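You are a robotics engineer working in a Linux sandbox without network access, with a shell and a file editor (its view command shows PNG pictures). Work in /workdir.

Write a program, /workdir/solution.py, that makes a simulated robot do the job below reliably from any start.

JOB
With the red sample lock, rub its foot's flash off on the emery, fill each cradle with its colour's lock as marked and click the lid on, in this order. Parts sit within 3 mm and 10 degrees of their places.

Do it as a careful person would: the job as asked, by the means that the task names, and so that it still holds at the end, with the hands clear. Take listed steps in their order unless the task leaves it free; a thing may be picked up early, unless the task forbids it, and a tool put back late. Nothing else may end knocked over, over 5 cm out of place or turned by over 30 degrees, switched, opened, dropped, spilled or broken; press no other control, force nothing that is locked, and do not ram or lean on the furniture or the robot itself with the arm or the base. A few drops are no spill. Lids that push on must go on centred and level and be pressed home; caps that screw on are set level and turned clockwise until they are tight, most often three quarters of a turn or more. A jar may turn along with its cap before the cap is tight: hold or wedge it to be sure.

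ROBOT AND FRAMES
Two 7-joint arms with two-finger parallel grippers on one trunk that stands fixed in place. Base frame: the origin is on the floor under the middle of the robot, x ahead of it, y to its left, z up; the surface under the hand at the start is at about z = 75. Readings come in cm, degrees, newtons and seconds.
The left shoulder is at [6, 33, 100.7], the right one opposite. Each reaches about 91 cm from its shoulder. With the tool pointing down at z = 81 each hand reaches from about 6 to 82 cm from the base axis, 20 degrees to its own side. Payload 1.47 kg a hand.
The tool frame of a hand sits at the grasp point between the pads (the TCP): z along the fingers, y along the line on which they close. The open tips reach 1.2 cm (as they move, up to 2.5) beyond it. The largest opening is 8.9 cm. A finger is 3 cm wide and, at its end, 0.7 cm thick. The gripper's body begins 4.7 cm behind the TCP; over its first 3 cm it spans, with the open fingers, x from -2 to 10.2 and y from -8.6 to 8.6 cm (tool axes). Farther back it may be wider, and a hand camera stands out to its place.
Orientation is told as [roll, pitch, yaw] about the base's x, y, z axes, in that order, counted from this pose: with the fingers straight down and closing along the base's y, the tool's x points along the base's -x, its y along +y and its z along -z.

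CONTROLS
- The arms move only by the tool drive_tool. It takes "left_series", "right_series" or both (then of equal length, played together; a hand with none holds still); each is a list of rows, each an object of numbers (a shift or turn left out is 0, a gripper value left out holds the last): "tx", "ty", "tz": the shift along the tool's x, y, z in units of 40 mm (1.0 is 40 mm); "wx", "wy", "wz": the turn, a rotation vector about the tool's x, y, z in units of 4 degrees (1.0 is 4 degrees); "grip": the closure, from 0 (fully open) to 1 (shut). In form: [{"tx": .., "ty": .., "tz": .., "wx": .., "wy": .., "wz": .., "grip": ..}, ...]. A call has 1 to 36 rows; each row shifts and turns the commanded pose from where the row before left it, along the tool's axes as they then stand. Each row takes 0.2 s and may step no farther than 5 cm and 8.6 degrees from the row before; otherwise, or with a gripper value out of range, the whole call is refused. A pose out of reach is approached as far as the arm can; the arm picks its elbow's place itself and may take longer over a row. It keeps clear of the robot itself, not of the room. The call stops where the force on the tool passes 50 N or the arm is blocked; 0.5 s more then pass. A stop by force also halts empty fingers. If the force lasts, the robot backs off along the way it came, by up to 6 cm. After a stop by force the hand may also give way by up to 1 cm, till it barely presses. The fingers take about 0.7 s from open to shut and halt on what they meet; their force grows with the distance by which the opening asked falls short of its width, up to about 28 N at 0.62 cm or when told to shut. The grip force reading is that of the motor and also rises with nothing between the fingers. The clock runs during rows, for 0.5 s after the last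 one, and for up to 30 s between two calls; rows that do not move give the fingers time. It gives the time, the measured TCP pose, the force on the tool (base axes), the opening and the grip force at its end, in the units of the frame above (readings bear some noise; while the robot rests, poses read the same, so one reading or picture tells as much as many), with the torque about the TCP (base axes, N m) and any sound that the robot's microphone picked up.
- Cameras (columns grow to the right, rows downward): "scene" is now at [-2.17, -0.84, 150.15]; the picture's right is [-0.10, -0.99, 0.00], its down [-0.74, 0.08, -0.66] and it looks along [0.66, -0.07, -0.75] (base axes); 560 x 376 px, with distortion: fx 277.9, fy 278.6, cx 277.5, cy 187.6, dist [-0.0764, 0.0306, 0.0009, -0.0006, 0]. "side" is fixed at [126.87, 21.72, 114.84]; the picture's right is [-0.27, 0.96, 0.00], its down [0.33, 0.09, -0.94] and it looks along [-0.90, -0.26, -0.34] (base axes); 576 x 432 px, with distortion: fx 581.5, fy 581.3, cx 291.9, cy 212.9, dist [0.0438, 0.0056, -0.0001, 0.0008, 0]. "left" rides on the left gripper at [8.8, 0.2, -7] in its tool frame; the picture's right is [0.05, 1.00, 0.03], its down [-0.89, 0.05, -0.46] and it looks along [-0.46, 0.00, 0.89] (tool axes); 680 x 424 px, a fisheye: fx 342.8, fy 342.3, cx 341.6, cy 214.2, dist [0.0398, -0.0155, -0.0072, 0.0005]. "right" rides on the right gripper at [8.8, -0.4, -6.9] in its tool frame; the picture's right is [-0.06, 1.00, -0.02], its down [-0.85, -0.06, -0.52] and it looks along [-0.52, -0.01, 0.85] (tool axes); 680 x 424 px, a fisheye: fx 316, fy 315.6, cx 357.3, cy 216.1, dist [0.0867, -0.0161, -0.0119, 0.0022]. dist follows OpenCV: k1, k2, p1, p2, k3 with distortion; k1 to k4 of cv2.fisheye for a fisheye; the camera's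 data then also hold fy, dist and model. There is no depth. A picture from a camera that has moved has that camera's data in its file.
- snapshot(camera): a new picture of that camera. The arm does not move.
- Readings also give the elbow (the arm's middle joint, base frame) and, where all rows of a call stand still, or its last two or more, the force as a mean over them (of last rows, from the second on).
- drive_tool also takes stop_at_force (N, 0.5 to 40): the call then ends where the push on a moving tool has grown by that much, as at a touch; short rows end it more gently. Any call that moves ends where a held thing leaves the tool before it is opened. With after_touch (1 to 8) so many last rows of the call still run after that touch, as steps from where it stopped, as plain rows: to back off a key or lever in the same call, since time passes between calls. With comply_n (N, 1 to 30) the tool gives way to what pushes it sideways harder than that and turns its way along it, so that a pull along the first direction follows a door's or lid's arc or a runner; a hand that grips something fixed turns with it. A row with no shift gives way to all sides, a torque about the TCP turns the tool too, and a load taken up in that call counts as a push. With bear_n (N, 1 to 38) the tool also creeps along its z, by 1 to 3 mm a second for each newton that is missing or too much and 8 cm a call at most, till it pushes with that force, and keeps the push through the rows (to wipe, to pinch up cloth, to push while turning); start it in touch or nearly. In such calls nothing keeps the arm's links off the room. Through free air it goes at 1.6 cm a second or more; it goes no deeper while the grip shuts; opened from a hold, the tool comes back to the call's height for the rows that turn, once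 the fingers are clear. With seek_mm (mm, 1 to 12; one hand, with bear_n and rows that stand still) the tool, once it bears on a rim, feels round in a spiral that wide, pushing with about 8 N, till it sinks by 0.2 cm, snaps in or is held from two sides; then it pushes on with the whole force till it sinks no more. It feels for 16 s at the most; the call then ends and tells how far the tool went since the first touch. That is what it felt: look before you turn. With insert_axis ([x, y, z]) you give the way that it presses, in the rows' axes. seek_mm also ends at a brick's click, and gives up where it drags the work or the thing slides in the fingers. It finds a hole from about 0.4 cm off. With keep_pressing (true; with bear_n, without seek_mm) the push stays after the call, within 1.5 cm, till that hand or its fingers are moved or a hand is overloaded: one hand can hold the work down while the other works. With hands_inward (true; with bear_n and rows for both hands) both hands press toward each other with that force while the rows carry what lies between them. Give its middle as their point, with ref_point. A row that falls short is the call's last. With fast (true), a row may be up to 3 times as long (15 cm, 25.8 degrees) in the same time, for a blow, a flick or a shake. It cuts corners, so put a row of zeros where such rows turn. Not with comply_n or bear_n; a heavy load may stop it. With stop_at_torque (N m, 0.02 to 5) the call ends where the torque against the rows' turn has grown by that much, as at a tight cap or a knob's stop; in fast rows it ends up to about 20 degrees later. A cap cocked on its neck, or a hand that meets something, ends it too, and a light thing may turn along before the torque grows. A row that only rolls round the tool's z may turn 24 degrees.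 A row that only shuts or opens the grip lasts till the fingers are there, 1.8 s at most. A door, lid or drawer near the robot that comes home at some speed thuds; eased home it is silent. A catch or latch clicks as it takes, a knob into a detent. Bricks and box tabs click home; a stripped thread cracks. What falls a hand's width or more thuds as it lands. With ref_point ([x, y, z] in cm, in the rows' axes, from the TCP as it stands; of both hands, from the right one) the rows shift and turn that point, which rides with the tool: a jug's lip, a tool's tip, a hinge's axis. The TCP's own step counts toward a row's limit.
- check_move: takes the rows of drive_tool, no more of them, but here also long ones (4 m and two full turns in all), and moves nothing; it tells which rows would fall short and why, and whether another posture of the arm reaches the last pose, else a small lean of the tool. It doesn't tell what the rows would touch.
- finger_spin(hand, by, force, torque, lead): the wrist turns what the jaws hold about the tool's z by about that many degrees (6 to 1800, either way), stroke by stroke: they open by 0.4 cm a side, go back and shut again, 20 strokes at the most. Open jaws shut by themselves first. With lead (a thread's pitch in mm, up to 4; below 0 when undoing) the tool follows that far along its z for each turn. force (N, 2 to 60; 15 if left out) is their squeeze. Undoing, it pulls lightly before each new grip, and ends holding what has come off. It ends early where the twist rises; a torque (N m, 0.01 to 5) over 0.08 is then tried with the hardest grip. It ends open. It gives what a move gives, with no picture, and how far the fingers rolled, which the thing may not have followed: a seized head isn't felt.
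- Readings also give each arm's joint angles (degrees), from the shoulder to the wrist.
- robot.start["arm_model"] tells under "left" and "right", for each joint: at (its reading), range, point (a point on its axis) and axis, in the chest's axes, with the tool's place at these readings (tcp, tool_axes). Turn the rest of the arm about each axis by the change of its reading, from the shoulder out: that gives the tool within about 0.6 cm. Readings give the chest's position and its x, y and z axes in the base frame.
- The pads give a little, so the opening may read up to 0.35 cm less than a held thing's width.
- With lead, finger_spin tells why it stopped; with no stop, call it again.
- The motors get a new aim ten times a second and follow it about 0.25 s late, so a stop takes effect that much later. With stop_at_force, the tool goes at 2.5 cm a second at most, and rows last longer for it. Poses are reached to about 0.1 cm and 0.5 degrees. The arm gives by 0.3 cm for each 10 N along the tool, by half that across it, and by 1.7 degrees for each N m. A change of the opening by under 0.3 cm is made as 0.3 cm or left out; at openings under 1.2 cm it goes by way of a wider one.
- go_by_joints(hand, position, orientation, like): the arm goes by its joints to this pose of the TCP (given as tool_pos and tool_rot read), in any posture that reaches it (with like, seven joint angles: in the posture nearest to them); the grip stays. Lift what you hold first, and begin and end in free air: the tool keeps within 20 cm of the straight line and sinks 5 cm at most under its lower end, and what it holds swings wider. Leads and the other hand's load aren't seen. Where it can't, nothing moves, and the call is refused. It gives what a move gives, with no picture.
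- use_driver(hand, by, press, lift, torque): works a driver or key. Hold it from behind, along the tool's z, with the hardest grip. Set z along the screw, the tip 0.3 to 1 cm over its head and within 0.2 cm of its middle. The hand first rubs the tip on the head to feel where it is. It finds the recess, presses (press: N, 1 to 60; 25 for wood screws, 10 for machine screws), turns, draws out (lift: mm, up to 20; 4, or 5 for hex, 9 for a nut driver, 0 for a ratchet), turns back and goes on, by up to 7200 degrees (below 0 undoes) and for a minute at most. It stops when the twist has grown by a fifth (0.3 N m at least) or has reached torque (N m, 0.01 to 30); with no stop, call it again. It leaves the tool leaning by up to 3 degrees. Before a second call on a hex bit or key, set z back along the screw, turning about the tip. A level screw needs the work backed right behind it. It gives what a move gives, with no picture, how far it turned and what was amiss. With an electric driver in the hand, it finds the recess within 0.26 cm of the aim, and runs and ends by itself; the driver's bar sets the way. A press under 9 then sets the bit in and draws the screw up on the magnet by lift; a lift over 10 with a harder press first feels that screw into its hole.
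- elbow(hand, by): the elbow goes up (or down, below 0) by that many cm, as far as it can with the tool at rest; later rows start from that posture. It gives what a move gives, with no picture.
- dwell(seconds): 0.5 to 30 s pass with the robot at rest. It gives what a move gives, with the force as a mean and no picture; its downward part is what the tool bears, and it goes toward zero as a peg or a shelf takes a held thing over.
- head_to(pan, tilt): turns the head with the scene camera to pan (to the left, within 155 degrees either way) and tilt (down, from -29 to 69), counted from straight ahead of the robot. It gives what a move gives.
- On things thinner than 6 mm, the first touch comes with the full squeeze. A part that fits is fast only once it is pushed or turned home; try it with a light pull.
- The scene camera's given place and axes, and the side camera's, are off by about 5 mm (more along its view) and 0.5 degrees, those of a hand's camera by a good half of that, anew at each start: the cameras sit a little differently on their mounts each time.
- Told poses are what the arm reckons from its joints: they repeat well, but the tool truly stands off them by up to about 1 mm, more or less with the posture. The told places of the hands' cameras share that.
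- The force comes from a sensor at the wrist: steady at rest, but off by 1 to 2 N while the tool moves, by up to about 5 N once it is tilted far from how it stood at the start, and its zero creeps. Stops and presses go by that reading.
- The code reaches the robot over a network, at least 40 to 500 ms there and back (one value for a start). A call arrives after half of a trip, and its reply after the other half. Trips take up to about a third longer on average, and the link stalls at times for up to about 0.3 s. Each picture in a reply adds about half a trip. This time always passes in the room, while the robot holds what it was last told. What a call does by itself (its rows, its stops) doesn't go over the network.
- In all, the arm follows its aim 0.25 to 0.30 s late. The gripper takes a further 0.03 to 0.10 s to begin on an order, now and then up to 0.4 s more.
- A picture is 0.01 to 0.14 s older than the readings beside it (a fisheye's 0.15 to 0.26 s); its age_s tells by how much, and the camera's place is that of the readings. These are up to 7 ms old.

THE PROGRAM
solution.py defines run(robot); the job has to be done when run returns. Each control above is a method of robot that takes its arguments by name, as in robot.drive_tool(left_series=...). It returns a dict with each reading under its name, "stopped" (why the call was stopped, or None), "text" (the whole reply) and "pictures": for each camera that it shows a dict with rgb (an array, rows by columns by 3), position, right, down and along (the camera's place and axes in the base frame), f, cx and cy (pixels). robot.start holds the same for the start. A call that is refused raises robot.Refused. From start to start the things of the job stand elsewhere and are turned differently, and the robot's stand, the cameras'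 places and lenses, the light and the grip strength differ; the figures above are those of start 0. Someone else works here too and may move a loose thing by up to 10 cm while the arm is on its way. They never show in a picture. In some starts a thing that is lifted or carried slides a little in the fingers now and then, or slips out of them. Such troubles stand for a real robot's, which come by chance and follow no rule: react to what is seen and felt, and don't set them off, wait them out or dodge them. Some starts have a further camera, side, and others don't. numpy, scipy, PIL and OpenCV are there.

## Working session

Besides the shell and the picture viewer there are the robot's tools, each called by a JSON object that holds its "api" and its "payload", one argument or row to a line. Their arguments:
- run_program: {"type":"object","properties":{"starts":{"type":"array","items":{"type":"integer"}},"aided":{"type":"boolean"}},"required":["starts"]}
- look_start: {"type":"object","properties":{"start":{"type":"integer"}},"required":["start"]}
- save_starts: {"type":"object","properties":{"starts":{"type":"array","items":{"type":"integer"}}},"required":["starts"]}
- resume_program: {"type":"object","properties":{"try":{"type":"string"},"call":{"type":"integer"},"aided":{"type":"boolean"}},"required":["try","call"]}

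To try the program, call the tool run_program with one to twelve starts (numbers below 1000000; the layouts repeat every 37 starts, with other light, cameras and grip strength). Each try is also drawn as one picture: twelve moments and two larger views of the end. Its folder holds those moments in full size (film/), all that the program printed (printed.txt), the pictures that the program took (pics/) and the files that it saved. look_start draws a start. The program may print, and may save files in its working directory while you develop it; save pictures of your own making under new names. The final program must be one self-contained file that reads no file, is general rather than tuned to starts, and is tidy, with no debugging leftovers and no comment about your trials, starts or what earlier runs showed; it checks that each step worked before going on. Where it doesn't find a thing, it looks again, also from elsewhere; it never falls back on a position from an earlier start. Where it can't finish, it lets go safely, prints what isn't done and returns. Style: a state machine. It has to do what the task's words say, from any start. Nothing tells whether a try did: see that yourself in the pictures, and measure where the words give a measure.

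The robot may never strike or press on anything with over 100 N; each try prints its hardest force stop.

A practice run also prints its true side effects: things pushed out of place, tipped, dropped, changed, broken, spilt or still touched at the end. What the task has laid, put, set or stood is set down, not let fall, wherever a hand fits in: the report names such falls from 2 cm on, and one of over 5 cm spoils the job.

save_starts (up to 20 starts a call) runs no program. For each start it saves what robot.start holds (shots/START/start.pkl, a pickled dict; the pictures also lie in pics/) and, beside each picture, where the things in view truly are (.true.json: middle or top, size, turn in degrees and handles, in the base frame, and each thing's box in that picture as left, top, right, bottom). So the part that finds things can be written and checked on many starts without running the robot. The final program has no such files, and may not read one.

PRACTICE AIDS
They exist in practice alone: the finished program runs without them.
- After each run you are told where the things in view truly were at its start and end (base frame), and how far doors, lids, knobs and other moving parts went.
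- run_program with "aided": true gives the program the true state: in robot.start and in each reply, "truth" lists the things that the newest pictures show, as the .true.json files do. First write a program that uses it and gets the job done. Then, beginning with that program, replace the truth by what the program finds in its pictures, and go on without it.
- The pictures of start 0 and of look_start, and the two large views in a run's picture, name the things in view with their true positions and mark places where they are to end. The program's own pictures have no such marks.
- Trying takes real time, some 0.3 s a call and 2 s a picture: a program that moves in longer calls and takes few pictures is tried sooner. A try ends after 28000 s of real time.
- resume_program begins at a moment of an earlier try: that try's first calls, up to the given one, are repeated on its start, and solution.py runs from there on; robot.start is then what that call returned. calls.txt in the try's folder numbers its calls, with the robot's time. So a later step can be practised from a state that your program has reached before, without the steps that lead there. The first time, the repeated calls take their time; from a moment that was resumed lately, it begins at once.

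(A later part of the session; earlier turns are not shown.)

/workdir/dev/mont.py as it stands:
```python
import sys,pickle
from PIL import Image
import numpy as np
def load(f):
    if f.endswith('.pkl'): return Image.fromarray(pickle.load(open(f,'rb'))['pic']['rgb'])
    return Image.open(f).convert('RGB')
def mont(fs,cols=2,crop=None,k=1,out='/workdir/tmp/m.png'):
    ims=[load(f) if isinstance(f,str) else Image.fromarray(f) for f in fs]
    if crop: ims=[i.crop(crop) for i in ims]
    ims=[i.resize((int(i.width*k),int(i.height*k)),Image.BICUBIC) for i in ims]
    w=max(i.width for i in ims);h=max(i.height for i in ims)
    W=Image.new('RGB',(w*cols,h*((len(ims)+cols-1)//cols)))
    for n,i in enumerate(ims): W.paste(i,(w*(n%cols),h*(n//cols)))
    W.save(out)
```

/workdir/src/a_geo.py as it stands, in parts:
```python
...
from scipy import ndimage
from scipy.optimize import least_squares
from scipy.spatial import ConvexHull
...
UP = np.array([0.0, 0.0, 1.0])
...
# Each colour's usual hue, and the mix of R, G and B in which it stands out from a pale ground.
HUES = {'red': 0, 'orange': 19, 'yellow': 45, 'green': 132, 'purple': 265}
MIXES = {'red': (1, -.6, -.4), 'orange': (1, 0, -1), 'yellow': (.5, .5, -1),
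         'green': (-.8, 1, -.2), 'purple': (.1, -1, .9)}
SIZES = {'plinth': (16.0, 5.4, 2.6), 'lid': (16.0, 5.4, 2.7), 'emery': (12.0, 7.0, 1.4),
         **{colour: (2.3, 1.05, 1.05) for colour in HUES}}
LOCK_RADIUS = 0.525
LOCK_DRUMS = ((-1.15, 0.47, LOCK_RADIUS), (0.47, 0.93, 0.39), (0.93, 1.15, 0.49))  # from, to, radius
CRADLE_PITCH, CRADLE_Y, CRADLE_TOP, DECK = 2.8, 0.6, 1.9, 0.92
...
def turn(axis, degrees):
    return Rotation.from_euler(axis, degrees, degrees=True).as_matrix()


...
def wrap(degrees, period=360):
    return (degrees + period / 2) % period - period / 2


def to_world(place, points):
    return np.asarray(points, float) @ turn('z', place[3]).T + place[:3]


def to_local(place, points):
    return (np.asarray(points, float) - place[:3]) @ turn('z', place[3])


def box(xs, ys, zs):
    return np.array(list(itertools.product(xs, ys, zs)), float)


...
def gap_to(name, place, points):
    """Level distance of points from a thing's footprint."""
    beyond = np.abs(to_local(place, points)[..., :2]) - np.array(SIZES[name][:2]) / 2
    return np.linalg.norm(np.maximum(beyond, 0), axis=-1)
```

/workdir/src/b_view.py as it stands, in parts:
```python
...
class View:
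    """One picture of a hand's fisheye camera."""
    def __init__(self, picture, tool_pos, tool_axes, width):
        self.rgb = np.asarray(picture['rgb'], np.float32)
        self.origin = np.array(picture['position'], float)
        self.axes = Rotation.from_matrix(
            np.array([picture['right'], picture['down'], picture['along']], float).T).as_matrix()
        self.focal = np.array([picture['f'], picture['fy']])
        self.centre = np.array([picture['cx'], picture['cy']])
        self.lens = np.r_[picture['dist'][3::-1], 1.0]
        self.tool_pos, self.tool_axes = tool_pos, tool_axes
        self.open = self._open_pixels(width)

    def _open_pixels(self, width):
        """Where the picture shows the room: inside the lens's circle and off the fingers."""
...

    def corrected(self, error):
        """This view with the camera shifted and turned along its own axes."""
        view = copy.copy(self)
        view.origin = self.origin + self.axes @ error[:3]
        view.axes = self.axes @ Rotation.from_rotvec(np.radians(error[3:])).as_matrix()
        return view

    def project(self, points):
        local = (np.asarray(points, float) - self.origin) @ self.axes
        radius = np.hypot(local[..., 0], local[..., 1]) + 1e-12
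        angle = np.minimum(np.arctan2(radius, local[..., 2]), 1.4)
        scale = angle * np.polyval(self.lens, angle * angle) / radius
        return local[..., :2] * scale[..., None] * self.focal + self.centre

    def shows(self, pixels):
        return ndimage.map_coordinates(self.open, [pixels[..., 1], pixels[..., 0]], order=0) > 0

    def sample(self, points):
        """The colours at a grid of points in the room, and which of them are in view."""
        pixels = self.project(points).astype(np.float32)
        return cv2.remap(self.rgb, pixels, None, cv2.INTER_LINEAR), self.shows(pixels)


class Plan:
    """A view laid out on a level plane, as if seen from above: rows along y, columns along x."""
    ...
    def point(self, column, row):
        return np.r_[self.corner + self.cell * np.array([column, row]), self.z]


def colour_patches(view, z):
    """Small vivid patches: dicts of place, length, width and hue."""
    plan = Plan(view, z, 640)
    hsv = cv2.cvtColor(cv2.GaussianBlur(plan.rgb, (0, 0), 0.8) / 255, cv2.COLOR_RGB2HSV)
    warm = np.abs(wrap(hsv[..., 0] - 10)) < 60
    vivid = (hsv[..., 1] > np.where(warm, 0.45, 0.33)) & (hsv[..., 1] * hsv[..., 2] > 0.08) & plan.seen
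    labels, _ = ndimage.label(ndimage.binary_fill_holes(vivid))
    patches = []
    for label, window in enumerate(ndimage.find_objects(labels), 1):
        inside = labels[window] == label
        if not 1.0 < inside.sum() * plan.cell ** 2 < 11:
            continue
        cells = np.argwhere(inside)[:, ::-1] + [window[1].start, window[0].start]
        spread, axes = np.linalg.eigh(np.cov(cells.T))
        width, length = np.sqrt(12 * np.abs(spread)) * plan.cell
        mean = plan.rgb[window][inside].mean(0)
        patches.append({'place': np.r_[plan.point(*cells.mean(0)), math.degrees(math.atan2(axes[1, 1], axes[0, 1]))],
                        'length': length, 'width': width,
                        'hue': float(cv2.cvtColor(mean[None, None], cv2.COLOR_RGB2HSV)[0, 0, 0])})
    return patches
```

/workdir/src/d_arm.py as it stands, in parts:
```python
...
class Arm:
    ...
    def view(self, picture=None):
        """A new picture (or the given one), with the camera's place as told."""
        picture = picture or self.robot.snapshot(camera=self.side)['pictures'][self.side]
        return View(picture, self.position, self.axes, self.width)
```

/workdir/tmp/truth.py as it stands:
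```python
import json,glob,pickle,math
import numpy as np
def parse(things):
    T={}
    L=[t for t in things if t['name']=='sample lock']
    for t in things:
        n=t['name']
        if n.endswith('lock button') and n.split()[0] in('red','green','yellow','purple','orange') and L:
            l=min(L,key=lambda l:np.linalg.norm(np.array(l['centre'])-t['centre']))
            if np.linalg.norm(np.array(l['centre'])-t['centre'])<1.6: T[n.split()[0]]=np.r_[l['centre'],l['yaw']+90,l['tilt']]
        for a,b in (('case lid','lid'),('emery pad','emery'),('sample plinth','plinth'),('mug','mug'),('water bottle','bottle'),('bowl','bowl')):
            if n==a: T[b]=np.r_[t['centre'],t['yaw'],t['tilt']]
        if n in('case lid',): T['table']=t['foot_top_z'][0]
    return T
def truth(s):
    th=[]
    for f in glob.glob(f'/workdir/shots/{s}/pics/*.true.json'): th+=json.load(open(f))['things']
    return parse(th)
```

```bash
cd /workdir && python3 - <<'E'
s=open('src/b_view.py').read()
s=s[:s.index('def colour_patches')]
s=s.replace("""        self.open = self._open_pixels(width)
""","""        self.open = self._open_pixels(width)
        self.rgb = self.rgb / self._white()
""").replace('''    def corrected(self''','''    def _white(self):
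        """The colour of the pale cloth, which takes out the cast of light and camera."""
        pixels = self.rgb[self.open > 0][::7]
        pale = pixels[pixels.sum(1) >= np.percentile(pixels.sum(1), 35)]
        unclipped = pale[pale.max(1) < 250]
        return np.median(unclipped if len(unclipped) > 0.1 * len(pale) else pale, axis=0) + 1

    def corrected(self''')
s+='''def colour_patches(view, z):
    """The vivid patches about as big as a lock or a cradle, as (colour, place, length, width)."""
    plan = Plan(view, z, 640)
    hue, saturation, value = cv2.split(cv2.cvtColor(cv2.GaussianBlur(plan.rgb, (0, 0), 1), cv2.COLOR_RGB2HSV))
    misses = np.abs(wrap(hue[..., None] - np.array(list(HUES.values()), np.float32)))
    vivid = (saturation > 0.36) & (saturation * value > 0.1) & (misses.min(2) < 28) & plan.seen
    patches = []
    for index, colour in enumerate(HUES):
        mask = ndimage.binary_fill_holes(vivid & (misses.argmin(2) == index))
        labels, _ = ndimage.label(ndimage.binary_opening(mask))
        for label, window in enumerate(ndimage.find_objects(labels), 1):
            cells = np.argwhere(labels[window] == label)[:, ::-1] + [window[1].start, window[0].start]
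            if 0.7 < len(cells) * plan.cell ** 2 < 10:
                spread, axes = np.linalg.eigh(np.cov(cells.T))
                width, length = np.sqrt(12 * np.abs(spread)) * plan.cell
                yaw = math.degrees(math.atan2(axes[1, 1], axes[0, 1]))
                patches.append((colour, np.r_[plan.point(*cells.mean(0)), yaw], length, width))
    return patches


def lettering(view, place):
    """How much fine print there is along the plinth's -y side."""
    xs, ys = np.meshgrid(np.arange(-5, 5, 0.05), np.arange(-1.9, -1.3, 0.05))
    rgb, seen = view.sample(to_world(place, np.dstack([xs, ys, np.full_like(xs, DECK)])))
    line = rgb.max(2).mean(0)
    fine = ndimage.gaussian_filter1d(line, 1) - ndimage.gaussian_filter1d(line, 4)
    return np.median(np.abs(fine) * seen.all(0) * (np.ptp(rgb, axis=2).max(0) < 0.25))


def spot_plinth(view, table, order):
    """The plinth's place and its cradles' colours along +x, with the lettered side at -y; or None."""
    cradles = [(colour, place[:2]) for colour, place, length, width in colour_patches(view, table + 1.5)
               if 2.4 < length < 5 and 1.0 < width < 3]
    rows = []
    for (_, first), (_, last) in itertools.permutations(cradles, 2):
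        if abs(np.linalg.norm(last - first) / (4 * CRADLE_PITCH) - 1) > 0.12:
            continue
        colours = [colour for spot in np.linspace(first, last, 5) for colour, middle in cradles
                   if np.linalg.norm(middle - spot) < 0.7]
        if sorted(colours) == sorted(HUES) and order in (None, colours):
            place = np.r_[(first + last) / 2, table, math.degrees(math.atan2(*(last - first)[::-1]))]
            place[:3] = to_world(place, [0, -CRADLE_Y, 0])
            rows.append((place, colours))
    return max(rows, key=lambda row: lettering(view, row[0]), default=None)


def spot_locks(view, table, plinth):
    """Rough places (either way round) of the loose locks, by colour."""
    found = {}
    ring = 2.2 * turn('z', np.arange(0, 360, 15)[:, None])[:, :, 0]
    patches = colour_patches(view, table + LOCK_RADIUS)
    for colour, place, length, width in sorted(patches, key=lambda p: -abs(p[2] - 2.3) - abs(p[3] - 1.05)):
        around, seen = view.sample((place[:3] + ring)[None])
        clear = (seen & (around.min(2) > 0.35) & (np.ptp(around, axis=2) < 0.25)).mean() > 0.5
        on_plinth = plinth is not None and gap_to('plinth', plinth, place[:3]) == 0
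        if 1.6 < length < 3.2 and 0.6 < width < 1.7 and clear and not on_plinth:
            found[colour] = place - [0, 0, LOCK_RADIUS, 0]
    return found


def spot_block(view, table, name):
    """The place of the lid or the emery: a block of its size, darker than the cloth on all four sides."""
    length, width, height = SIZES[name]
    plan = Plan(view, table + 0.7 * height, int(9 * (view.origin[2] - table)))
    shade = np.log(np.clip(plan.rgb, 0.2, 1.05))
    blueness = shade[..., 2] - shade[..., 0]
    cloth = plan.seen & (shade.min(2) > -0.45)
    if name == 'lid':
        inside = np.clip((blueness - 0.02) / 0.1, 0, 1) * (blueness < 0.6) * (shade[..., 0] < -0.1)
    else:
        inside = np.clip((-shade[..., 2] - 0.2) / 0.25, 0, 1) * (cv2.blur(blueness, (3, 3)) < 0.05)
    inside = (inside * plan.seen * (shade.min(2) > -1.5)).astype(np.float32)
    outside = (np.where(plan.seen, cloth * (1 - inside), 0.3)).astype(np.float32)
    reach = int(0.65 * length / plan.cell)
    grid = np.dstack(np.meshgrid(*[np.arange(-reach, reach + 1) * plan.cell] * 2))
    best, place = 0, None
    for yaw in range(0, 180, 5):
        along, across = np.moveaxis(grid @ turn('z', yaw)[:2, :2], 2, 0)
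        beside, abreast = np.abs(along) < length / 2 - 0.3, np.abs(across) < width / 2 - 0.3
        strips = [abreast & (np.abs(sign * along - length / 2 - 1.1) < 0.6) for sign in (-1, 1)]
        strips += [beside & (np.abs(sign * across - width / 2 - 1.1) < 0.6) for sign in (-1, 1)]
        means = [cv2.filter2D(image, -1, zone / zone.sum(), borderType=cv2.BORDER_CONSTANT)
                 for image, zone in zip([inside] + [outside] * 4, [beside & abreast] + strips)]
        score = means[0] ** 2 * (np.min(means[1:], axis=0) + np.mean(means[1:], axis=0)) / 2
        _, top, _, cell = cv2.minMaxLoc(cv2.GaussianBlur(score, (0, 0), 1))
        if top > best:
            best, place = top, np.r_[plan.point(*cell)[:2], table, yaw]
    return place, best


'''
open('src/b_view.py','w').write(s)
E
cat > tmp/lib.py <<'E'
import sys,glob,pickle,time; sys.path[:0]=['/workdir/dev','/workdir/tmp']
for f in sorted(glob.glob('/workdir/src/*.py')): exec(compile(open(f).read(),f,'exec'))
from truth import *
from mont import *
np.set_printoptions(suppress=True,linewidth=170,precision=2)
def loadv(f):
    d=pickle.load(open(f,'rb')); return View(d['pic'],d['pos'],d['axes'],d['width']),d
def tablez(T):
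    for k in T:
        if k in HUES: return T[k][2]-.53
    return T.get('table',75)
def u8(x): return np.clip(x*200,0,255).astype(np.uint8)
E
cat > tmp/t3.py <<'E'
exec(open('tmp/lib.py').read())
from collections import Counter
C=Counter(); S={'lid':[],'emery':[]}; LT=[]; HH={c:[] for c in HUES}
for run in sorted(glob.glob('runs/01[56]_*')):
    fs=sorted(glob.glob(run+'/*.pkl')); TT={}
    for f in fs[::-1]: TT.update(pickle.load(open(f,'rb'))['truth'])
    for f in fs:
        v,d=loadv(f); TT.update(d['truth']); T=TT; z=tablez(T); kind=f.split('_')[-1][:-4]
        r=spot_plinth(v,z,None); tp=np.r_[T['plinth'][:2],z,T['plinth'][3]]
        vis=v.shows(v.project(to_world(tp,box(np.linspace(-6.4,6.4,9),(-1,2.2),[1.5])))).all()
        if r is None: C['pl miss' if vis else 'pl none']+=1; vis and print(f,'pl miss')
        else:
            ok=np.linalg.norm(r[0][:2]-tp[:2])<1.2 and abs(wrap(r[0][3]-tp[3]))<6; C['pl ok' if ok else 'pl bad']+=1
            if not ok: print(f,r,tp)
            o=np.r_[to_world(r[0],[0,1.2,0]),r[0][3]+180]; LT.append((lettering(v,r[0]),lettering(v,o),v.origin[2]-z))
        L=spot_locks(v,z,tp)
        for c in HUES:
            vis=v.shows(v.project(T[c][:3]+box((-1.5,1.5),(-1.5,1.5),[0]))).all() and np.linalg.norm(T[c][:2]-v.origin[:2])<1.0*(v.origin[2]-z)
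            if c in L:
                ok=np.linalg.norm(L[c][:2]-T[c][:2])<1.5; C['l ok' if ok else 'l bad']+=1
                if not ok: print(f,c,L[c],T[c])
                else:
                    px=v.sample((L[c][:3]+[0,0,.5]+box(np.linspace(-.3,.3,5),np.linspace(-.3,.3,5),[0]))[None])[0].mean(1)[None]; HH[c].append(cv2.cvtColor(px,cv2.COLOR_RGB2HSV)[0,0])
            elif vis: C['l miss']+=1; print(f,c,'miss')
        for n in S:
            if kind not in(n,'wide','ready','red'): continue
            p,s=spot_block(v,z,n); t=np.r_[T[n][:2],z,T[n][3]+(90 if n=='emery' else 0)]
            vis=v.shows(v.project(to_world(t,box(np.linspace(-.55,.55,5),(-.6,.6),[1])*SIZES[n]))).all()
            ok=p is not None and np.linalg.norm(p[:2]-t[:2])<2 and abs(wrap(p[3]-t[3],180))<10
            S[n].append((round(s,2),bool(ok),bool(vis),kind==n,f[9:]))
print(C); LT=np.array(LT); print(np.sort(LT[:,0]/(LT[:,1]+1e-4))[:15], np.sort(LT[LT[:,2]<25,0]/(LT[LT[:,2]<25,1]+1e-4))[:10])
for c in HH: a=np.array(HH[c]); a[:,0]=wrap(a[:,0]-HUES[c]); print(c,np.percentile(a,[0,5,50,95,100],axis=0).T.ravel())
for n in S:
    print(n,'aimed',sorted(x[:2] for x in S[n] if x[3])); print(' ok vis',sorted(x[0] for x in S[n] if x[1] and x[2])); print(' bad',sorted([x for x in S[n] if not x[1]])[-4:]); print(' missed',[x for x in S[n] if not x[1] and x[2]])
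E
time python3 tmp/t3.py
```

```text
runs/015_start1/000_ready.pkl purple miss
runs/015_start1/001_wide.pkl purple miss
runs/015_start1/006_cal.pkl (array([51.53, 39.85, 74.27, 99.38]), ['orange', 'purple', 'red', 'yellow', 'green']) [ 49.9   39.5   74.27 -81.  ]
runs/016_start12/016_ready.pkl orange [ 30.39 -57.64  74.37  83.36] [74.   9.8 74.9 75.  90. ]
runs/016_start12/026_lid.pkl orange [ 32.64 -48.84  74.37 112.11] [74.   9.8 74.9 75.  90. ]
runs/016_start16/006_cal.pkl (array([59.94, 34.44, 75.47, 93.54]), ['orange', 'purple', 'red', 'yellow', 'green']) [ 58.8   33.8   75.47 -87.  ]
runs/016_start18/000_ready.pkl green miss
runs/016_start18/000_ready.pkl purple miss
runs/016_start18/001_wide.pkl purple miss
runs/016_start18/012_yellow.pkl red [ 33.64   2.54  75.77 136.26] [64.2 23.1 76.3 -8.  90. ]
runs/016_start22/000_ready.pkl purple miss
runs/016_start6/000_ready.pkl pl miss
runs/016_start6/000_ready.pkl purple miss
runs/016_start6/001_wide.pkl pl miss
runs/016_start6/001_wide.pkl purple miss
runs/016_start6/002_cal.pkl pl miss
runs/016_start6/006_cal.pkl pl miss
runs/016_start6/007_cal.pkl pl miss
runs/016_start6/016_lid.pkl pl miss
runs/016_start8/001_wide.pkl purple miss
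runs/016_start8/010_red.pkl pl miss
runs/016_start8/016_ready.pkl green miss
runs/016_start8/017_wide.pkl green miss
Counter({'l ok': 483, 'pl none': 105, 'pl ok': 70, 'l miss': 11, 'pl miss': 7, 'l bad': 3, 'pl bad': 2})
[1.33 1.5  1.8  2.22 2.64 3.07 3.09 3.11 3.28 3.39 3.92 4.3  4.45 4.79 5.62] [1.33 1.5  3.07 3.09 3.11 5.62 7.03 7.31 7.82 9.98]
red [-11.27  -8.45   0.41   6.39   7.69   0.48   0.52   0.61   0.7    0.73   0.49   0.53   0.8    1.04   1.1 ]
orange [-3.35  0.25  4.    8.24 10.15  0.48  0.55  0.66  0.77  0.8   0.63  0.71  0.95  1.16  1.27]
yellow [-5.18  2.8   7.31 11.41 15.74  0.52  0.56  0.67  0.78  0.79  0.59  0.73  0.95  1.15  1.25]
green [-11.45  -7.48   4.46  10.59  13.76   0.4    0.47   0.56   0.63   0.67   0.35   0.44   0.61   0.8    0.91]
purple [-15.68 -14.71 -10.86  -4.92   1.77   0.4    0.42   0.5    0.55   0.56   0.47   0.59   0.7    0.85   0.91]
lid aimed [(0.23, True), (0.3, True), (0.35, True), (0.41, True), (0.5, True), (0.55, True), (0.56, True), (0.62, True), (0.64, True), (0.69, True), (0.72, True), (0.77, True), (0.77, True), (0.83, True), (0.86, True), (0.87, True)]
 ok vis [0.37, 0.5, 0.5, 0.53, 0.53, 0.54, 0.56, 0.57, 0.61, 0.62, 0.62, 0.63, 0.63, 0.65, 0.77, 0.84, 0.86, 0.87, 0.87, 0.88]
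 bad [(0.05, False, False, False, 'start8/017_wide.pkl'), (0.08, False, False, False, 'start0/010_red.pkl'), (0.08, False, True, False, 'start8/016_ready.pkl'), (0.25, False, False, False, 'start6/000_ready.pkl')]
 missed [(0.08, False, True, False, 'start8/016_ready.pkl')]
emery aimed [(0.55, False), (0.72, True), (0.73, True), (0.74, True), (0.75, True), (0.76, True), (0.77, True), (0.81, True)]
 ok vis [0.66, 0.66, 0.67, 0.72, 0.72, 0.73, 0.74, 0.76, 0.76, 0.79]
 bad [(0.45, False, False, False, 'start0/001_wide.pkl'), (0.46, False, False, False, 'start12/017_wide.pkl'), (0.46, False, False, False, 'start8/016_ready.pkl'), (0.55, False, False, True, 'start8/015_emery.pkl')]
 missed []
real	1m44.725s
user	1m42.506s
sys	0m3.524s
```

```bash
cd /workdir && cat > tmp/sh.py <<'E'
exec(open('tmp/lib.py').read())
mont([u8(loadv(glob.glob('runs/'+f+'*.pkl')[0])[0].rgb) for f in sys.argv[1:]],cols=3,k=.66)
E
python3 tmp/sh.py 015_start1/006 016_start6/002 016_start6/001 016_start8/015 016_start8/016 016_start8/026 016_start18/012 016_start0/001 2>&1 | tail -1;  python3 tmp/sh.py 015_start1/006 016_start6/002 016_start6/001 016_start8/015 016_start8/016 016_start8/026 016_start18/012 015_start0/001 016_start12/026
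```

```text
IndexError: list index out of range
```

View /workdir/tmp/m.png

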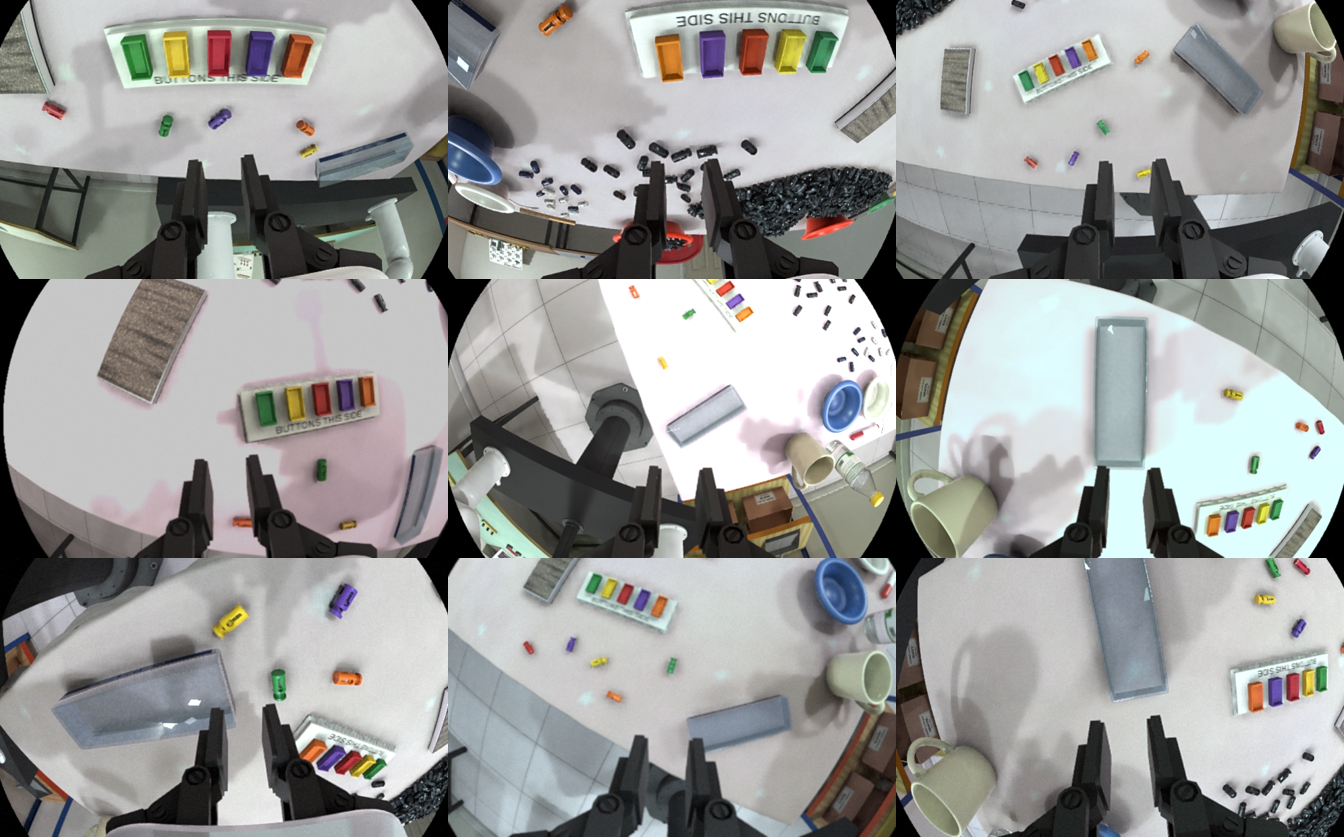

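```bash
cd /workdir && python3 - <<'E'
s=open('src/b_view.py').read()
s=s.replace("""        self.rgb = self.rgb / self._white()
""","""        self._balance()
""")
a=s.index('    def _white'); b=s.index('    def corrected')
s=s[:a]+'''    def _balance(self):
        """Scale the colours so that the pale cloth reads about (1, 1, 1) whatever the light."""
        pixels = self.rgb[self.open > 0][::7]
        pale = pixels[pixels.mean(1) >= np.percentile(pixels.mean(1), 35)]
        unclipped = pale[pale.max(1) < 250]
        cast = np.median(unclipped if len(unclipped) > 0.1 * len(pale) else pale, axis=0) + 1
        white = cast / cast.mean() * (np.percentile(pale.mean(1), 60) + 1)
        self.rgb = np.minimum(self.rgb / white, 255 / white.max()).astype(np.float32)

'''+s[b:]
a=s.index('def colour_patches'); b=s.index('def spot_block')
s=s[:a]+'''def colour_patches(view, z):
    """The vivid patches about as big as a lock or a cradle, as (hue, place, length, width)."""
    plan = Plan(view, z, 720)
    hue, saturation, value = cv2.split(cv2.cvtColor(cv2.GaussianBlur(plan.rgb, (0, 0), 1), cv2.COLOR_RGB2HSV))
    vivid = (saturation > np.where(np.abs(hue - 200) < 110, 0.28, 0.38)) & (saturation * value > 0.1) & plan.seen
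    seam = np.zeros_like(vivid)
    for axis in (0, 1):
        seam |= (np.abs(wrap(np.roll(hue, 2, axis) - np.roll(hue, -2, axis))) > 16) \\
            & np.roll(vivid, 2, axis) & np.roll(vivid, -2, axis)
    labels, _ = ndimage.label(ndimage.binary_opening(ndimage.binary_fill_holes(vivid & ~seam)))
    patches = []
    for label, window in enumerate(ndimage.find_objects(labels), 1):
        inside = labels[window] == label
        if 0.7 < inside.sum() * plan.cell ** 2 < 10:
            cells = np.argwhere(inside)[:, ::-1] + [window[1].start, window[0].start]
            spread, axes = np.linalg.eigh(np.cov(cells.T))
            width, length = np.sqrt(12 * np.abs(spread)) * plan.cell
            place = np.r_[plan.point(*cells.mean(0)), heading(axes[:, 1])]
            mean = plan.rgb[window][inside].mean(0)[None, None]
            patches.append((float(cv2.cvtColor(mean, cv2.COLOR_RGB2HSV)[0, 0, 0]), place, length, width))
    return patches


def lettering(view, place):
    """How much fine print there is along the plinth's -y side."""
    xs, ys = np.meshgrid(np.arange(-5, 5, 0.05), np.arange(-1.9, -1.3, 0.05))
    rgb, seen = view.sample(to_world(place, np.dstack([xs, ys, np.full_like(xs, DECK)])))
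    line = rgb.max(2).mean(0)
    fine = ndimage.gaussian_filter1d(line, 1) - ndimage.gaussian_filter1d(line, 4)
    return np.median(np.abs(fine) * seen.all(0) * (np.ptp(rgb, axis=2).max(0) < 0.25))


def spot_plinth(view, table):
    """Both ways to read the row of cradles, as (the plinth's place, the colours along its +x)."""
    cradles = [(hue, place[:2]) for hue, place, length, width in colour_patches(view, table + 1.5)
               if 2.4 < length < 5 and 1.0 < width < 3]
    readings = []
    for (_, first), (_, last) in itertools.permutations(cradles, 2):
        hues = [hue for spot in np.linspace(first, last, 5) for hue, middle in cradles
                if np.linalg.norm(middle - spot) < 0.7]
        if len(hues) == 5 and abs(np.linalg.norm(last - first) / (4 * CRADLE_PITCH) - 1) < 0.15:
            _, matches = linear_sum_assignment(wrap(np.subtract.outer(hues, list(HUES.values()))) ** 2)
            place = np.r_[(first + last) / 2, table, heading(last - first)]
            place[:3] = to_world(place, [0, -CRADLE_Y, 0])
            readings.append((place, [list(HUES)[match] for match in matches]))
    return readings


def spot_locks(view, table):
    """The hues and rough places (either way round) of what looks like a coloured lock lying free."""
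    ring = 2.2 * turn('z', np.arange(0, 360, 15)[:, None])[:, :, 0]
    locks = []
    for hue, place, length, width in colour_patches(view, table + LOCK_RADIUS):
        around, seen = view.sample((place[:3] + ring)[None])
        free = (seen & (around.min(2) > 0.35) & (np.ptp(around, axis=2) < 0.25)).mean() > 0.5
        steep = np.linalg.norm((place[:3] - view.origin)[:2]) < 1.3 * (view.origin[2] - table)
        if 1.6 < length < 3.3 and 0.7 < width < 1.7 and free and steep:
            locks.append((hue, place - [0, 0, LOCK_RADIUS, 0]))
    return locks


'''+s[b:]
open('src/b_view.py','w').write(s)
s=open('src/a_geo.py').read()
s=s.replace("import least_squares","import least_squares, linear_sum_assignment").replace("HUES = {'red': 0, 'orange': 19, 'yellow': 45, 'green': 132, 'purple': 265}","HUES = {'red': 0, 'orange': 23, 'yellow': 52, 'green': 136, 'purple': 256}")
s=s.replace('''def to_world''','''def heading(vector):
    return math.degrees(math.atan2(vector[1], vector[0]))


def to_world''')
open('src/a_geo.py','w').write(s)
E
cat > src/c_fit.py <<'E'
# ---------------------------------------------------------------- fitting shapes to outlines
# A shape is a list of convex parts: (corners, colour mix). A part with no mix only hides others.

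def lock_shape(mix, place=np.zeros(4)):
    circle = turn('x', np.arange(0, 360, 18)[:, None])[:, :, 1]
    return [(to_world(place, np.vstack([circle * radius + [x, 0, LOCK_RADIUS] for x in ends])), mix)
            for *ends, radius in LOCK_DRUMS]


def seat(index):
    """The place of a lock in this cradle, in the plinth's frame."""
    return np.array([(index - 2) * CRADLE_PITCH, CRADLE_Y, SEAT, -90])


def plinth_shape(order, filled):
    shape = []
    for index, colour in enumerate(order):
        for ys, zs in (((-1.55, 1.55), (DECK, 1.72)), ((-1.55, -1.35), (1.72, CRADLE_TOP)),
                       ((1.35, 1.55), (1.72, CRADLE_TOP))):
            shape.append((box((-0.725, 0.725), ys, zs) + seat(index)[:3] * [1, 1, 0], MIXES[colour]))
        if colour in filled:
            shape += lock_shape(None, seat(index))
    return shape


def lid_shape():
    return [(box((-0.5, 0.5), (-0.5, 0.5), (0, 1)) * SIZES['lid'], (-2.5, 0.3, 1.5))]


def outline(view, shape, place):
    """Points on the shape's outline (in its own frame), their outward normals in the picture, their mixes."""
    eye = to_local(place, view.origin)
    facing = Rotation.align_vectors([-eye], [UP])[0].as_matrix()

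    def flat(points):
        local = (points - eye) @ facing
        return local[:, :2] / local[:, 2:] * view.focal[0]

    hulls = [ConvexHull(flat(corners)) for corners, _ in shape]
    found = []
    for (corners, mix), hull in zip(shape, hulls):
        if mix is None:
            continue
        ring = np.r_[hull.vertices, hull.vertices[0]]
        run = np.r_[0, np.cumsum(np.linalg.norm(np.diff(hull.points[ring], axis=0), axis=1))]
        marks = np.arange(1, run[-1] - 0.1, 2.0)
        points, ahead = (np.transpose([np.interp(marks + step, run, column) for column in corners[ring].T])
                         for step in (0, 0.01))
        just_outside = flat(points) + (flat(ahead) - flat(points))[:, ::-1] * [150, -150]
        free = np.ones(len(points), bool)
        for other in hulls:
            free &= (just_outside @ other.equations[:, :2].T + other.equations[:, 2]).max(1) > 0
        along = view.project(to_world(place, ahead)) - view.project(to_world(place, points))
        normals = along[:, ::-1] * [1, -1] / np.linalg.norm(along, axis=1, keepdims=True)
        found.append(np.c_[points, normals, np.tile(mix, (len(points), 1))][free])
    return np.split(np.vstack(found), [3, 5], axis=1)


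class Edges:
    """The edges that a picture has within `reach` pixels of a shape's outline."""

    def __init__(self, view, shape, place, reach):
        points, normals, mixes = outline(view, shape, place)
        pixels = view.project(to_world(place, points))
        steps = np.arange(-reach - 1, reach + 1.1, 0.5)
        across = (pixels[:, None] + normals[:, None] * steps[:, None]).astype(np.float32)
        profiles = (cv2.remap(view.rgb, across, None, cv2.INTER_LINEAR) * mixes[:, None]).sum(2)
        falls = -2 * ndimage.gaussian_filter1d(profiles, 1.4, axis=1, order=1, mode='nearest')
        peaks = falls[:, 2:-2].argmax(1) + 2
        before, top, after = (falls[np.arange(len(peaks)), peaks + step] for step in (-1, 0, 1))
        offsets = steps[peaks] + np.clip((before - after) / (before - 2 * top + after - 1e-9), -1, 1) / 4
        shown = view.shows(pixels)
        good = shown & (top > 0.03) & (top >= before) & (top >= after)
        self.points, self.normals = points[good], normals[good]
        self.pixels = (pixels + normals * offsets[:, None])[good]
        self.expected = max(shown.sum(), 0.35 * len(shown))

    def misses(self, view, place, scale=1.0):
        return ((view.project(to_world(place, self.points * scale)) - self.pixels) * self.normals).sum(1)


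def fit_shape(view, shape, place, reaches=(8, 5, 3, 2), free_height=False):
    """Refine a place; also gives the share of the outline that the picture bears out."""
    free = np.diag([1.0, 1.0, float(free_height), 10.0])
    for reach in reaches:
        edges = Edges(view, shape, place, reach)
        if len(edges.points) < 15:
            return place, 0.0
        place = place + free @ least_squares(lambda step: np.r_[edges.misses(view, place + free @ step), step],
                                             np.zeros(4), loss='soft_l1', f_scale=reach / 5).x
    return place, np.exp(-edges.misses(view, place) ** 2).sum() / edges.expected


def fit_lock(view, colour, rough):
    """A lock's place, the support for it, and its lead over the other way round."""
    fits = [fit_shape(view, lock_shape(MIXES[colour]), rough + [0, 0, 0, flip]) for flip in (0, 180)]
    (_, worse), (place, support) = sorted(fits, key=lambda fit: fit[1])
    return place, support, support - worse


def fit_camera(views, shape, places):
    """From several views of the plinth: the camera's error, and the plinth's place and scale."""
    edges = [Edges(view, shape, place, 3) for view, place in zip(views, places)]

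    def misses(values):
        return np.concatenate([found.misses(view.corrected(values[:6]), values[6:10], values[10])
                               for view, found in zip(views, edges)] + [values[:6] * 3])

    values = least_squares(misses, np.r_[np.zeros(6), places[0], 1], loss='soft_l1', f_scale=0.5).x
    return values[:6], values[6:10], values[10]


E
sed -i 's/^CRADLE_PITCH, CRADLE_Y, CRADLE_TOP, DECK = .*/CRADLE_PITCH, CRADLE_Y = 2.8, 0.6\nDECK, SEAT, CRADLE_TOP = 0.92, 1.45, 1.9  # heights over the table/' src/a_geo.py
cat > tmp/t4.py <<'E'
exec(open('tmp/lib.py').read())
ORD=['green','yellow','red','purple','orange']
for run in sorted(glob.glob('runs/01[56]_*')):
    fs=sorted(glob.glob(run+'/*.pkl')); D=[(f,*loadv(f)) for f in fs]; T={}
    for f,v,d in D[::-1]: T.update(d['truth'])
    z=tablez(T)
    for side in('left','right'):
        V=[v for f,v,d in D if 'cal' in f and d['side']==side]
        if not V: continue
        sh=plinth_shape(ORD,[]); tp=np.r_[T['plinth'][:2],z,T['plinth'][3]]
        F=[fit_shape(v,sh,tp,(14,8,5,3,2),True) for v in V]
        e,p,s=fit_camera(V,sh,[f[0] for f in F])
        G=np.array([np.r_[fit_shape(v.corrected(e),sh,p,free_height=True)] for v in V])
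        print(run[9:],side[0],'err',e,'pl',p-tp,'s %.4f'%s,'sd',G.std(0)[:4].round(3).tolist(),'sup %.2f %.2f'%(min(f[1] for f in F),G[:,4].min()),'spots',sum(len(spot_plinth(v,z))==2 for f,v,d in D if 'wide' in f))
        for f,v,d in D:
            k=f.split('_')[-1][:-4]
            if d['side']!=side: continue
            v=v.corrected(e)
            if k in HUES:
                L=min(spot_locks(v,p[2]),key=lambda l:np.linalg.norm(l[1][:2]-T[k][:2])); q,su,le=fit_lock(v,k,L[1]); t=np.r_[T[k][:4]]
                print('  ',k[0],to_local(t,q[:3])[:2],'%.0f %.2f %.2f'%(wrap(q[3]-t[3]),su,le),end='')
            if k=='lid':
                t=d['truth']['lid'][:4]; r,sc=spot_block(v,p[2],'lid'); q,su=fit_shape(v,lid_shape(),r,(14,8,5,3,2)); print('\n   lid %.2f'%sc,to_local(t,r[:3])[:2],to_local(t,q[:3])[:2],'%.1f %.2f'%(wrap(q[3]-t[3],180),su),end='')
        print()
E
time python3 tmp/t4.py 2>&1 | grep -v '^$'
```

```text
start0 l err [-0.12  0.   -0.   -0.43  0.2   0.11] pl [ 0.01 -0.   -0.02 -0.16] s 1.0001 sd [0.012, 0.012, 0.041, 0.15] sup 0.69 0.69 spots 2
   r [ 0.34 -0.01] -0 0.49 0.03   o [0.35 0.03] 0 0.47 0.05   y [ 0.33 -0.  ] 1 0.49 0.11   g [0.31 0.04] 2 0.45 0.05   p [0.32 0.01] 0 0.56 0.14
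start0 r err [-0.13  0.09 -0.01  0.13  0.32  0.22] pl [-0.04  0.04  0.06 -0.19] s 0.9978 sd [0.007, 0.019, 0.033, 0.051] sup 0.79 0.78 spots 2
   lid 0.82 [ 0.13 -0.22] [-0.   -0.06] -0.3 0.77
   lid 0.54 [ 0.18 -0.14] [ 0.11 -0.09] -0.2 0.57
start1 l err [ 0.04  0.02  0.36 -0.67  0.14  0.15] pl [ 0.05 -0.01  0.03  0.25] s 0.9982 sd [0.019, 0.028, 0.026, 0.093] sup 0.75 0.77 spots 1
   r [0.33 0.03] -0 0.69 0.21   o [0.38 0.03] -0 0.71 0.15   y [0.3  0.06] 0 0.62 0.10   g [0.38 0.06] 1 0.52 0.10   p [0.3  0.05] -0 0.66 0.16
   lid 0.51 [-0.17 -0.35] [ 0.02 -0.03] 0.2 0.79
   lid 0.24 [0.58 0.08] [-0.02  0.06] 0.2 0.81
start12 l err [ 0.26  0.11  0.41 -0.07 -0.43  0.22] pl [-0.18 -0.09  0.07 -0.36] s 0.9963 sd [0.033, 0.025, 0.071, 0.108] sup 0.70 0.70 spots 1
   r [ 0.22 -0.1 ] -1 0.76 0.26   o [0.21 0.08] -0 0.56 0.06   y [0.5  0.06] 0 0.56 0.12   g [ 0.33 -0.2 ] -0 0.55 0.09   p [ 0.48 -0.15] -1 0.44 0.13
start12 r err [-0.16 -0.06  0.47  0.69  0.22 -0.54] pl [-0.01  0.02  0.1   0.22] s 0.9905 sd [0.05, 0.065, 0.043, 0.119] sup 0.71 0.71 spots 1
   lid 0.33 [-1.72  0.06] [8.16 0.07] 0.5 0.36
   lid 0.30 [ 0.52 -0.4 ] [ 0.7  -0.14] 0.3 0.34
start16 l err [ 0.39 -0.16  0.3  -0.2   0.08 -0.05] pl [-0.03  0.11 -0.07  0.38] s 1.0005 sd [0.023, 0.014, 0.032, 0.082] sup 0.76 0.76 spots 1
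   r [0.34 0.05] 1 0.58 0.09   o [ 0.4 -0. ] -0 0.47 0.05   y [0.26 0.03] -0 0.52 0.14   g [0.29 0.11] 1 0.40 0.12   p [0.31 0.1 ] 0 0.50 0.17
   lid 0.88 [0.11 0.12] [-0.   -0.05] 0.6 0.86
   lid 0.78 [-0.08  0.13] [ 0.05 -0.04] 0.5 0.62
start18 l err [-0.48  0.14  0.13 -0.19 -0.07 -0.4 ] pl [-0.06 -0.05  0.06  0.59] s 0.9981 sd [0.026, 0.01, 0.043, 0.051] sup 0.74 0.73 spots 1
   r [0.25 0.05] 0 0.66 0.17   o [0.3  0.01] 0 0.76 0.25   y [0.33 0.03] -0 0.53 0.12   g [0.33 0.03] 0 0.34 0.09   p [ 0.33 -0.  ] -1 0.36 0.08
start18 r err [-0.23 -0.03 -0.71 -0.67 -0.01 -0.02] pl [-0.1  -0.05  0.18  0.55] s 1.0037 sd [0.021, 0.024, 0.047, 0.134] sup 0.73 0.72 spots 1
   lid 0.76 [0.12 0.07] [-0.04  0.05] 0.6 0.81
   lid 0.69 [ 0.09 -0.11] [-0.08 -0.  ] 0.6 0.83
start22 l err [-0.24 -0.43  0.55 -0.54  0.3  -0.16] pl [ 0.05  0.02  0.01 -0.19] s 0.9943 sd [0.032, 0.031, 0.055, 0.1] sup 0.74 0.74 spots 1
   r [0.35 0.06] 1 0.51 0.09   o [0.36 0.04] 0 0.47 0.13   y [0.34 0.01] 0 0.50 0.13   g [0.37 0.05] 0 0.48 0.11   p [0.38 0.07] 0 0.55 0.18
   lid 0.65 [ 0.01 -0.02] [-0.04  0.04] 0.3 0.75
   lid 0.64 [-0.17 -0.17] [-0.08  0.05] 0.3 0.41
start6 l err [-0.2   0.15  0.24 -0.06 -0.27 -0.12] pl [-0.05  0.02  0.09 -0.12] s 0.9970 sd [0.033, 0.019, 0.037, 0.063] sup 0.75 0.75 spots 1
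   r [ 0.21 -0.03] 0 0.64 0.16   o [0.42 0.02] -0 0.61 0.17   y [ 0.36 -0.05] 0 0.63 0.21   g [ 0.23 -0.04] 0 0.49 0.08   p [ 0.35 -0.1 ] -0 0.57 0.14
   lid 0.80 [-0.06  0.07] [-0.03  0.03] 0.2 0.74
   lid 0.73 [-0.02  0.09] [-0.06  0.03] -0.0 0.34
start8 l err [-0.3  -0.3   2.89  0.06  0.08 -0.07] pl [ 0.07  0.16 -2.91  0.56] s 0.9978 sd [0.013, 0.015, 0.03, 0.071] sup 0.76 0.76 spots 2
   r [-0.61 -0.49] 0 0.67 0.17   o [-0.56  0.18] -0 0.62 0.13   y [ 1.11 -0.39] 1 0.58 0.16   g [-0.51 -0.6 ] 1 0.60 0.13   p [ 0.54 -0.99] 0 0.57 0.15
start8 r err [ 0.    0.14 -0.12 -0.22  0.02  0.15] pl [-0.01  0.02  0.12  0.36] s 0.9977 sd [0.015, 0.024, 0.026, 0.048] sup 0.80 0.81 spots 2
   lid 0.63 [ 0.09 -0.  ] [-0.12  0.07] -0.4 0.62
   lid 0.41 [-0.25  0.25] [-0.14  0.05] -0.5 0.74
real	0m19.671s
user	0m21.337s
sys	0m0.526s
```

```bash
cd /workdir && cat > tmp/t5.py <<'E'
exec(open('tmp/lib.py').read())
ims=[]
for s,h in((8,'right'),(16,'left')):
    d=pickle.load(open(f'shots/{s}/start.pkl','rb')); im=d['pictures'][h]['rgb']; ims.append((255*np.clip(im/110,0,1)**.7).astype(np.uint8)[244:424,80:620])
D=[pickle.load(open(f,'rb')) for f in sorted(glob.glob('runs/016_start8/02*.pkl'))]
im=np.mean([d['pic']['rgb'] for d in D],0); ims.append((255*np.clip(im/110,0,1)**.7).astype(np.uint8)[244:424,80:620])
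mont(ims,cols=1,k=2.4)
E
python3 tmp/t5.py
```

```text
(no output)
```

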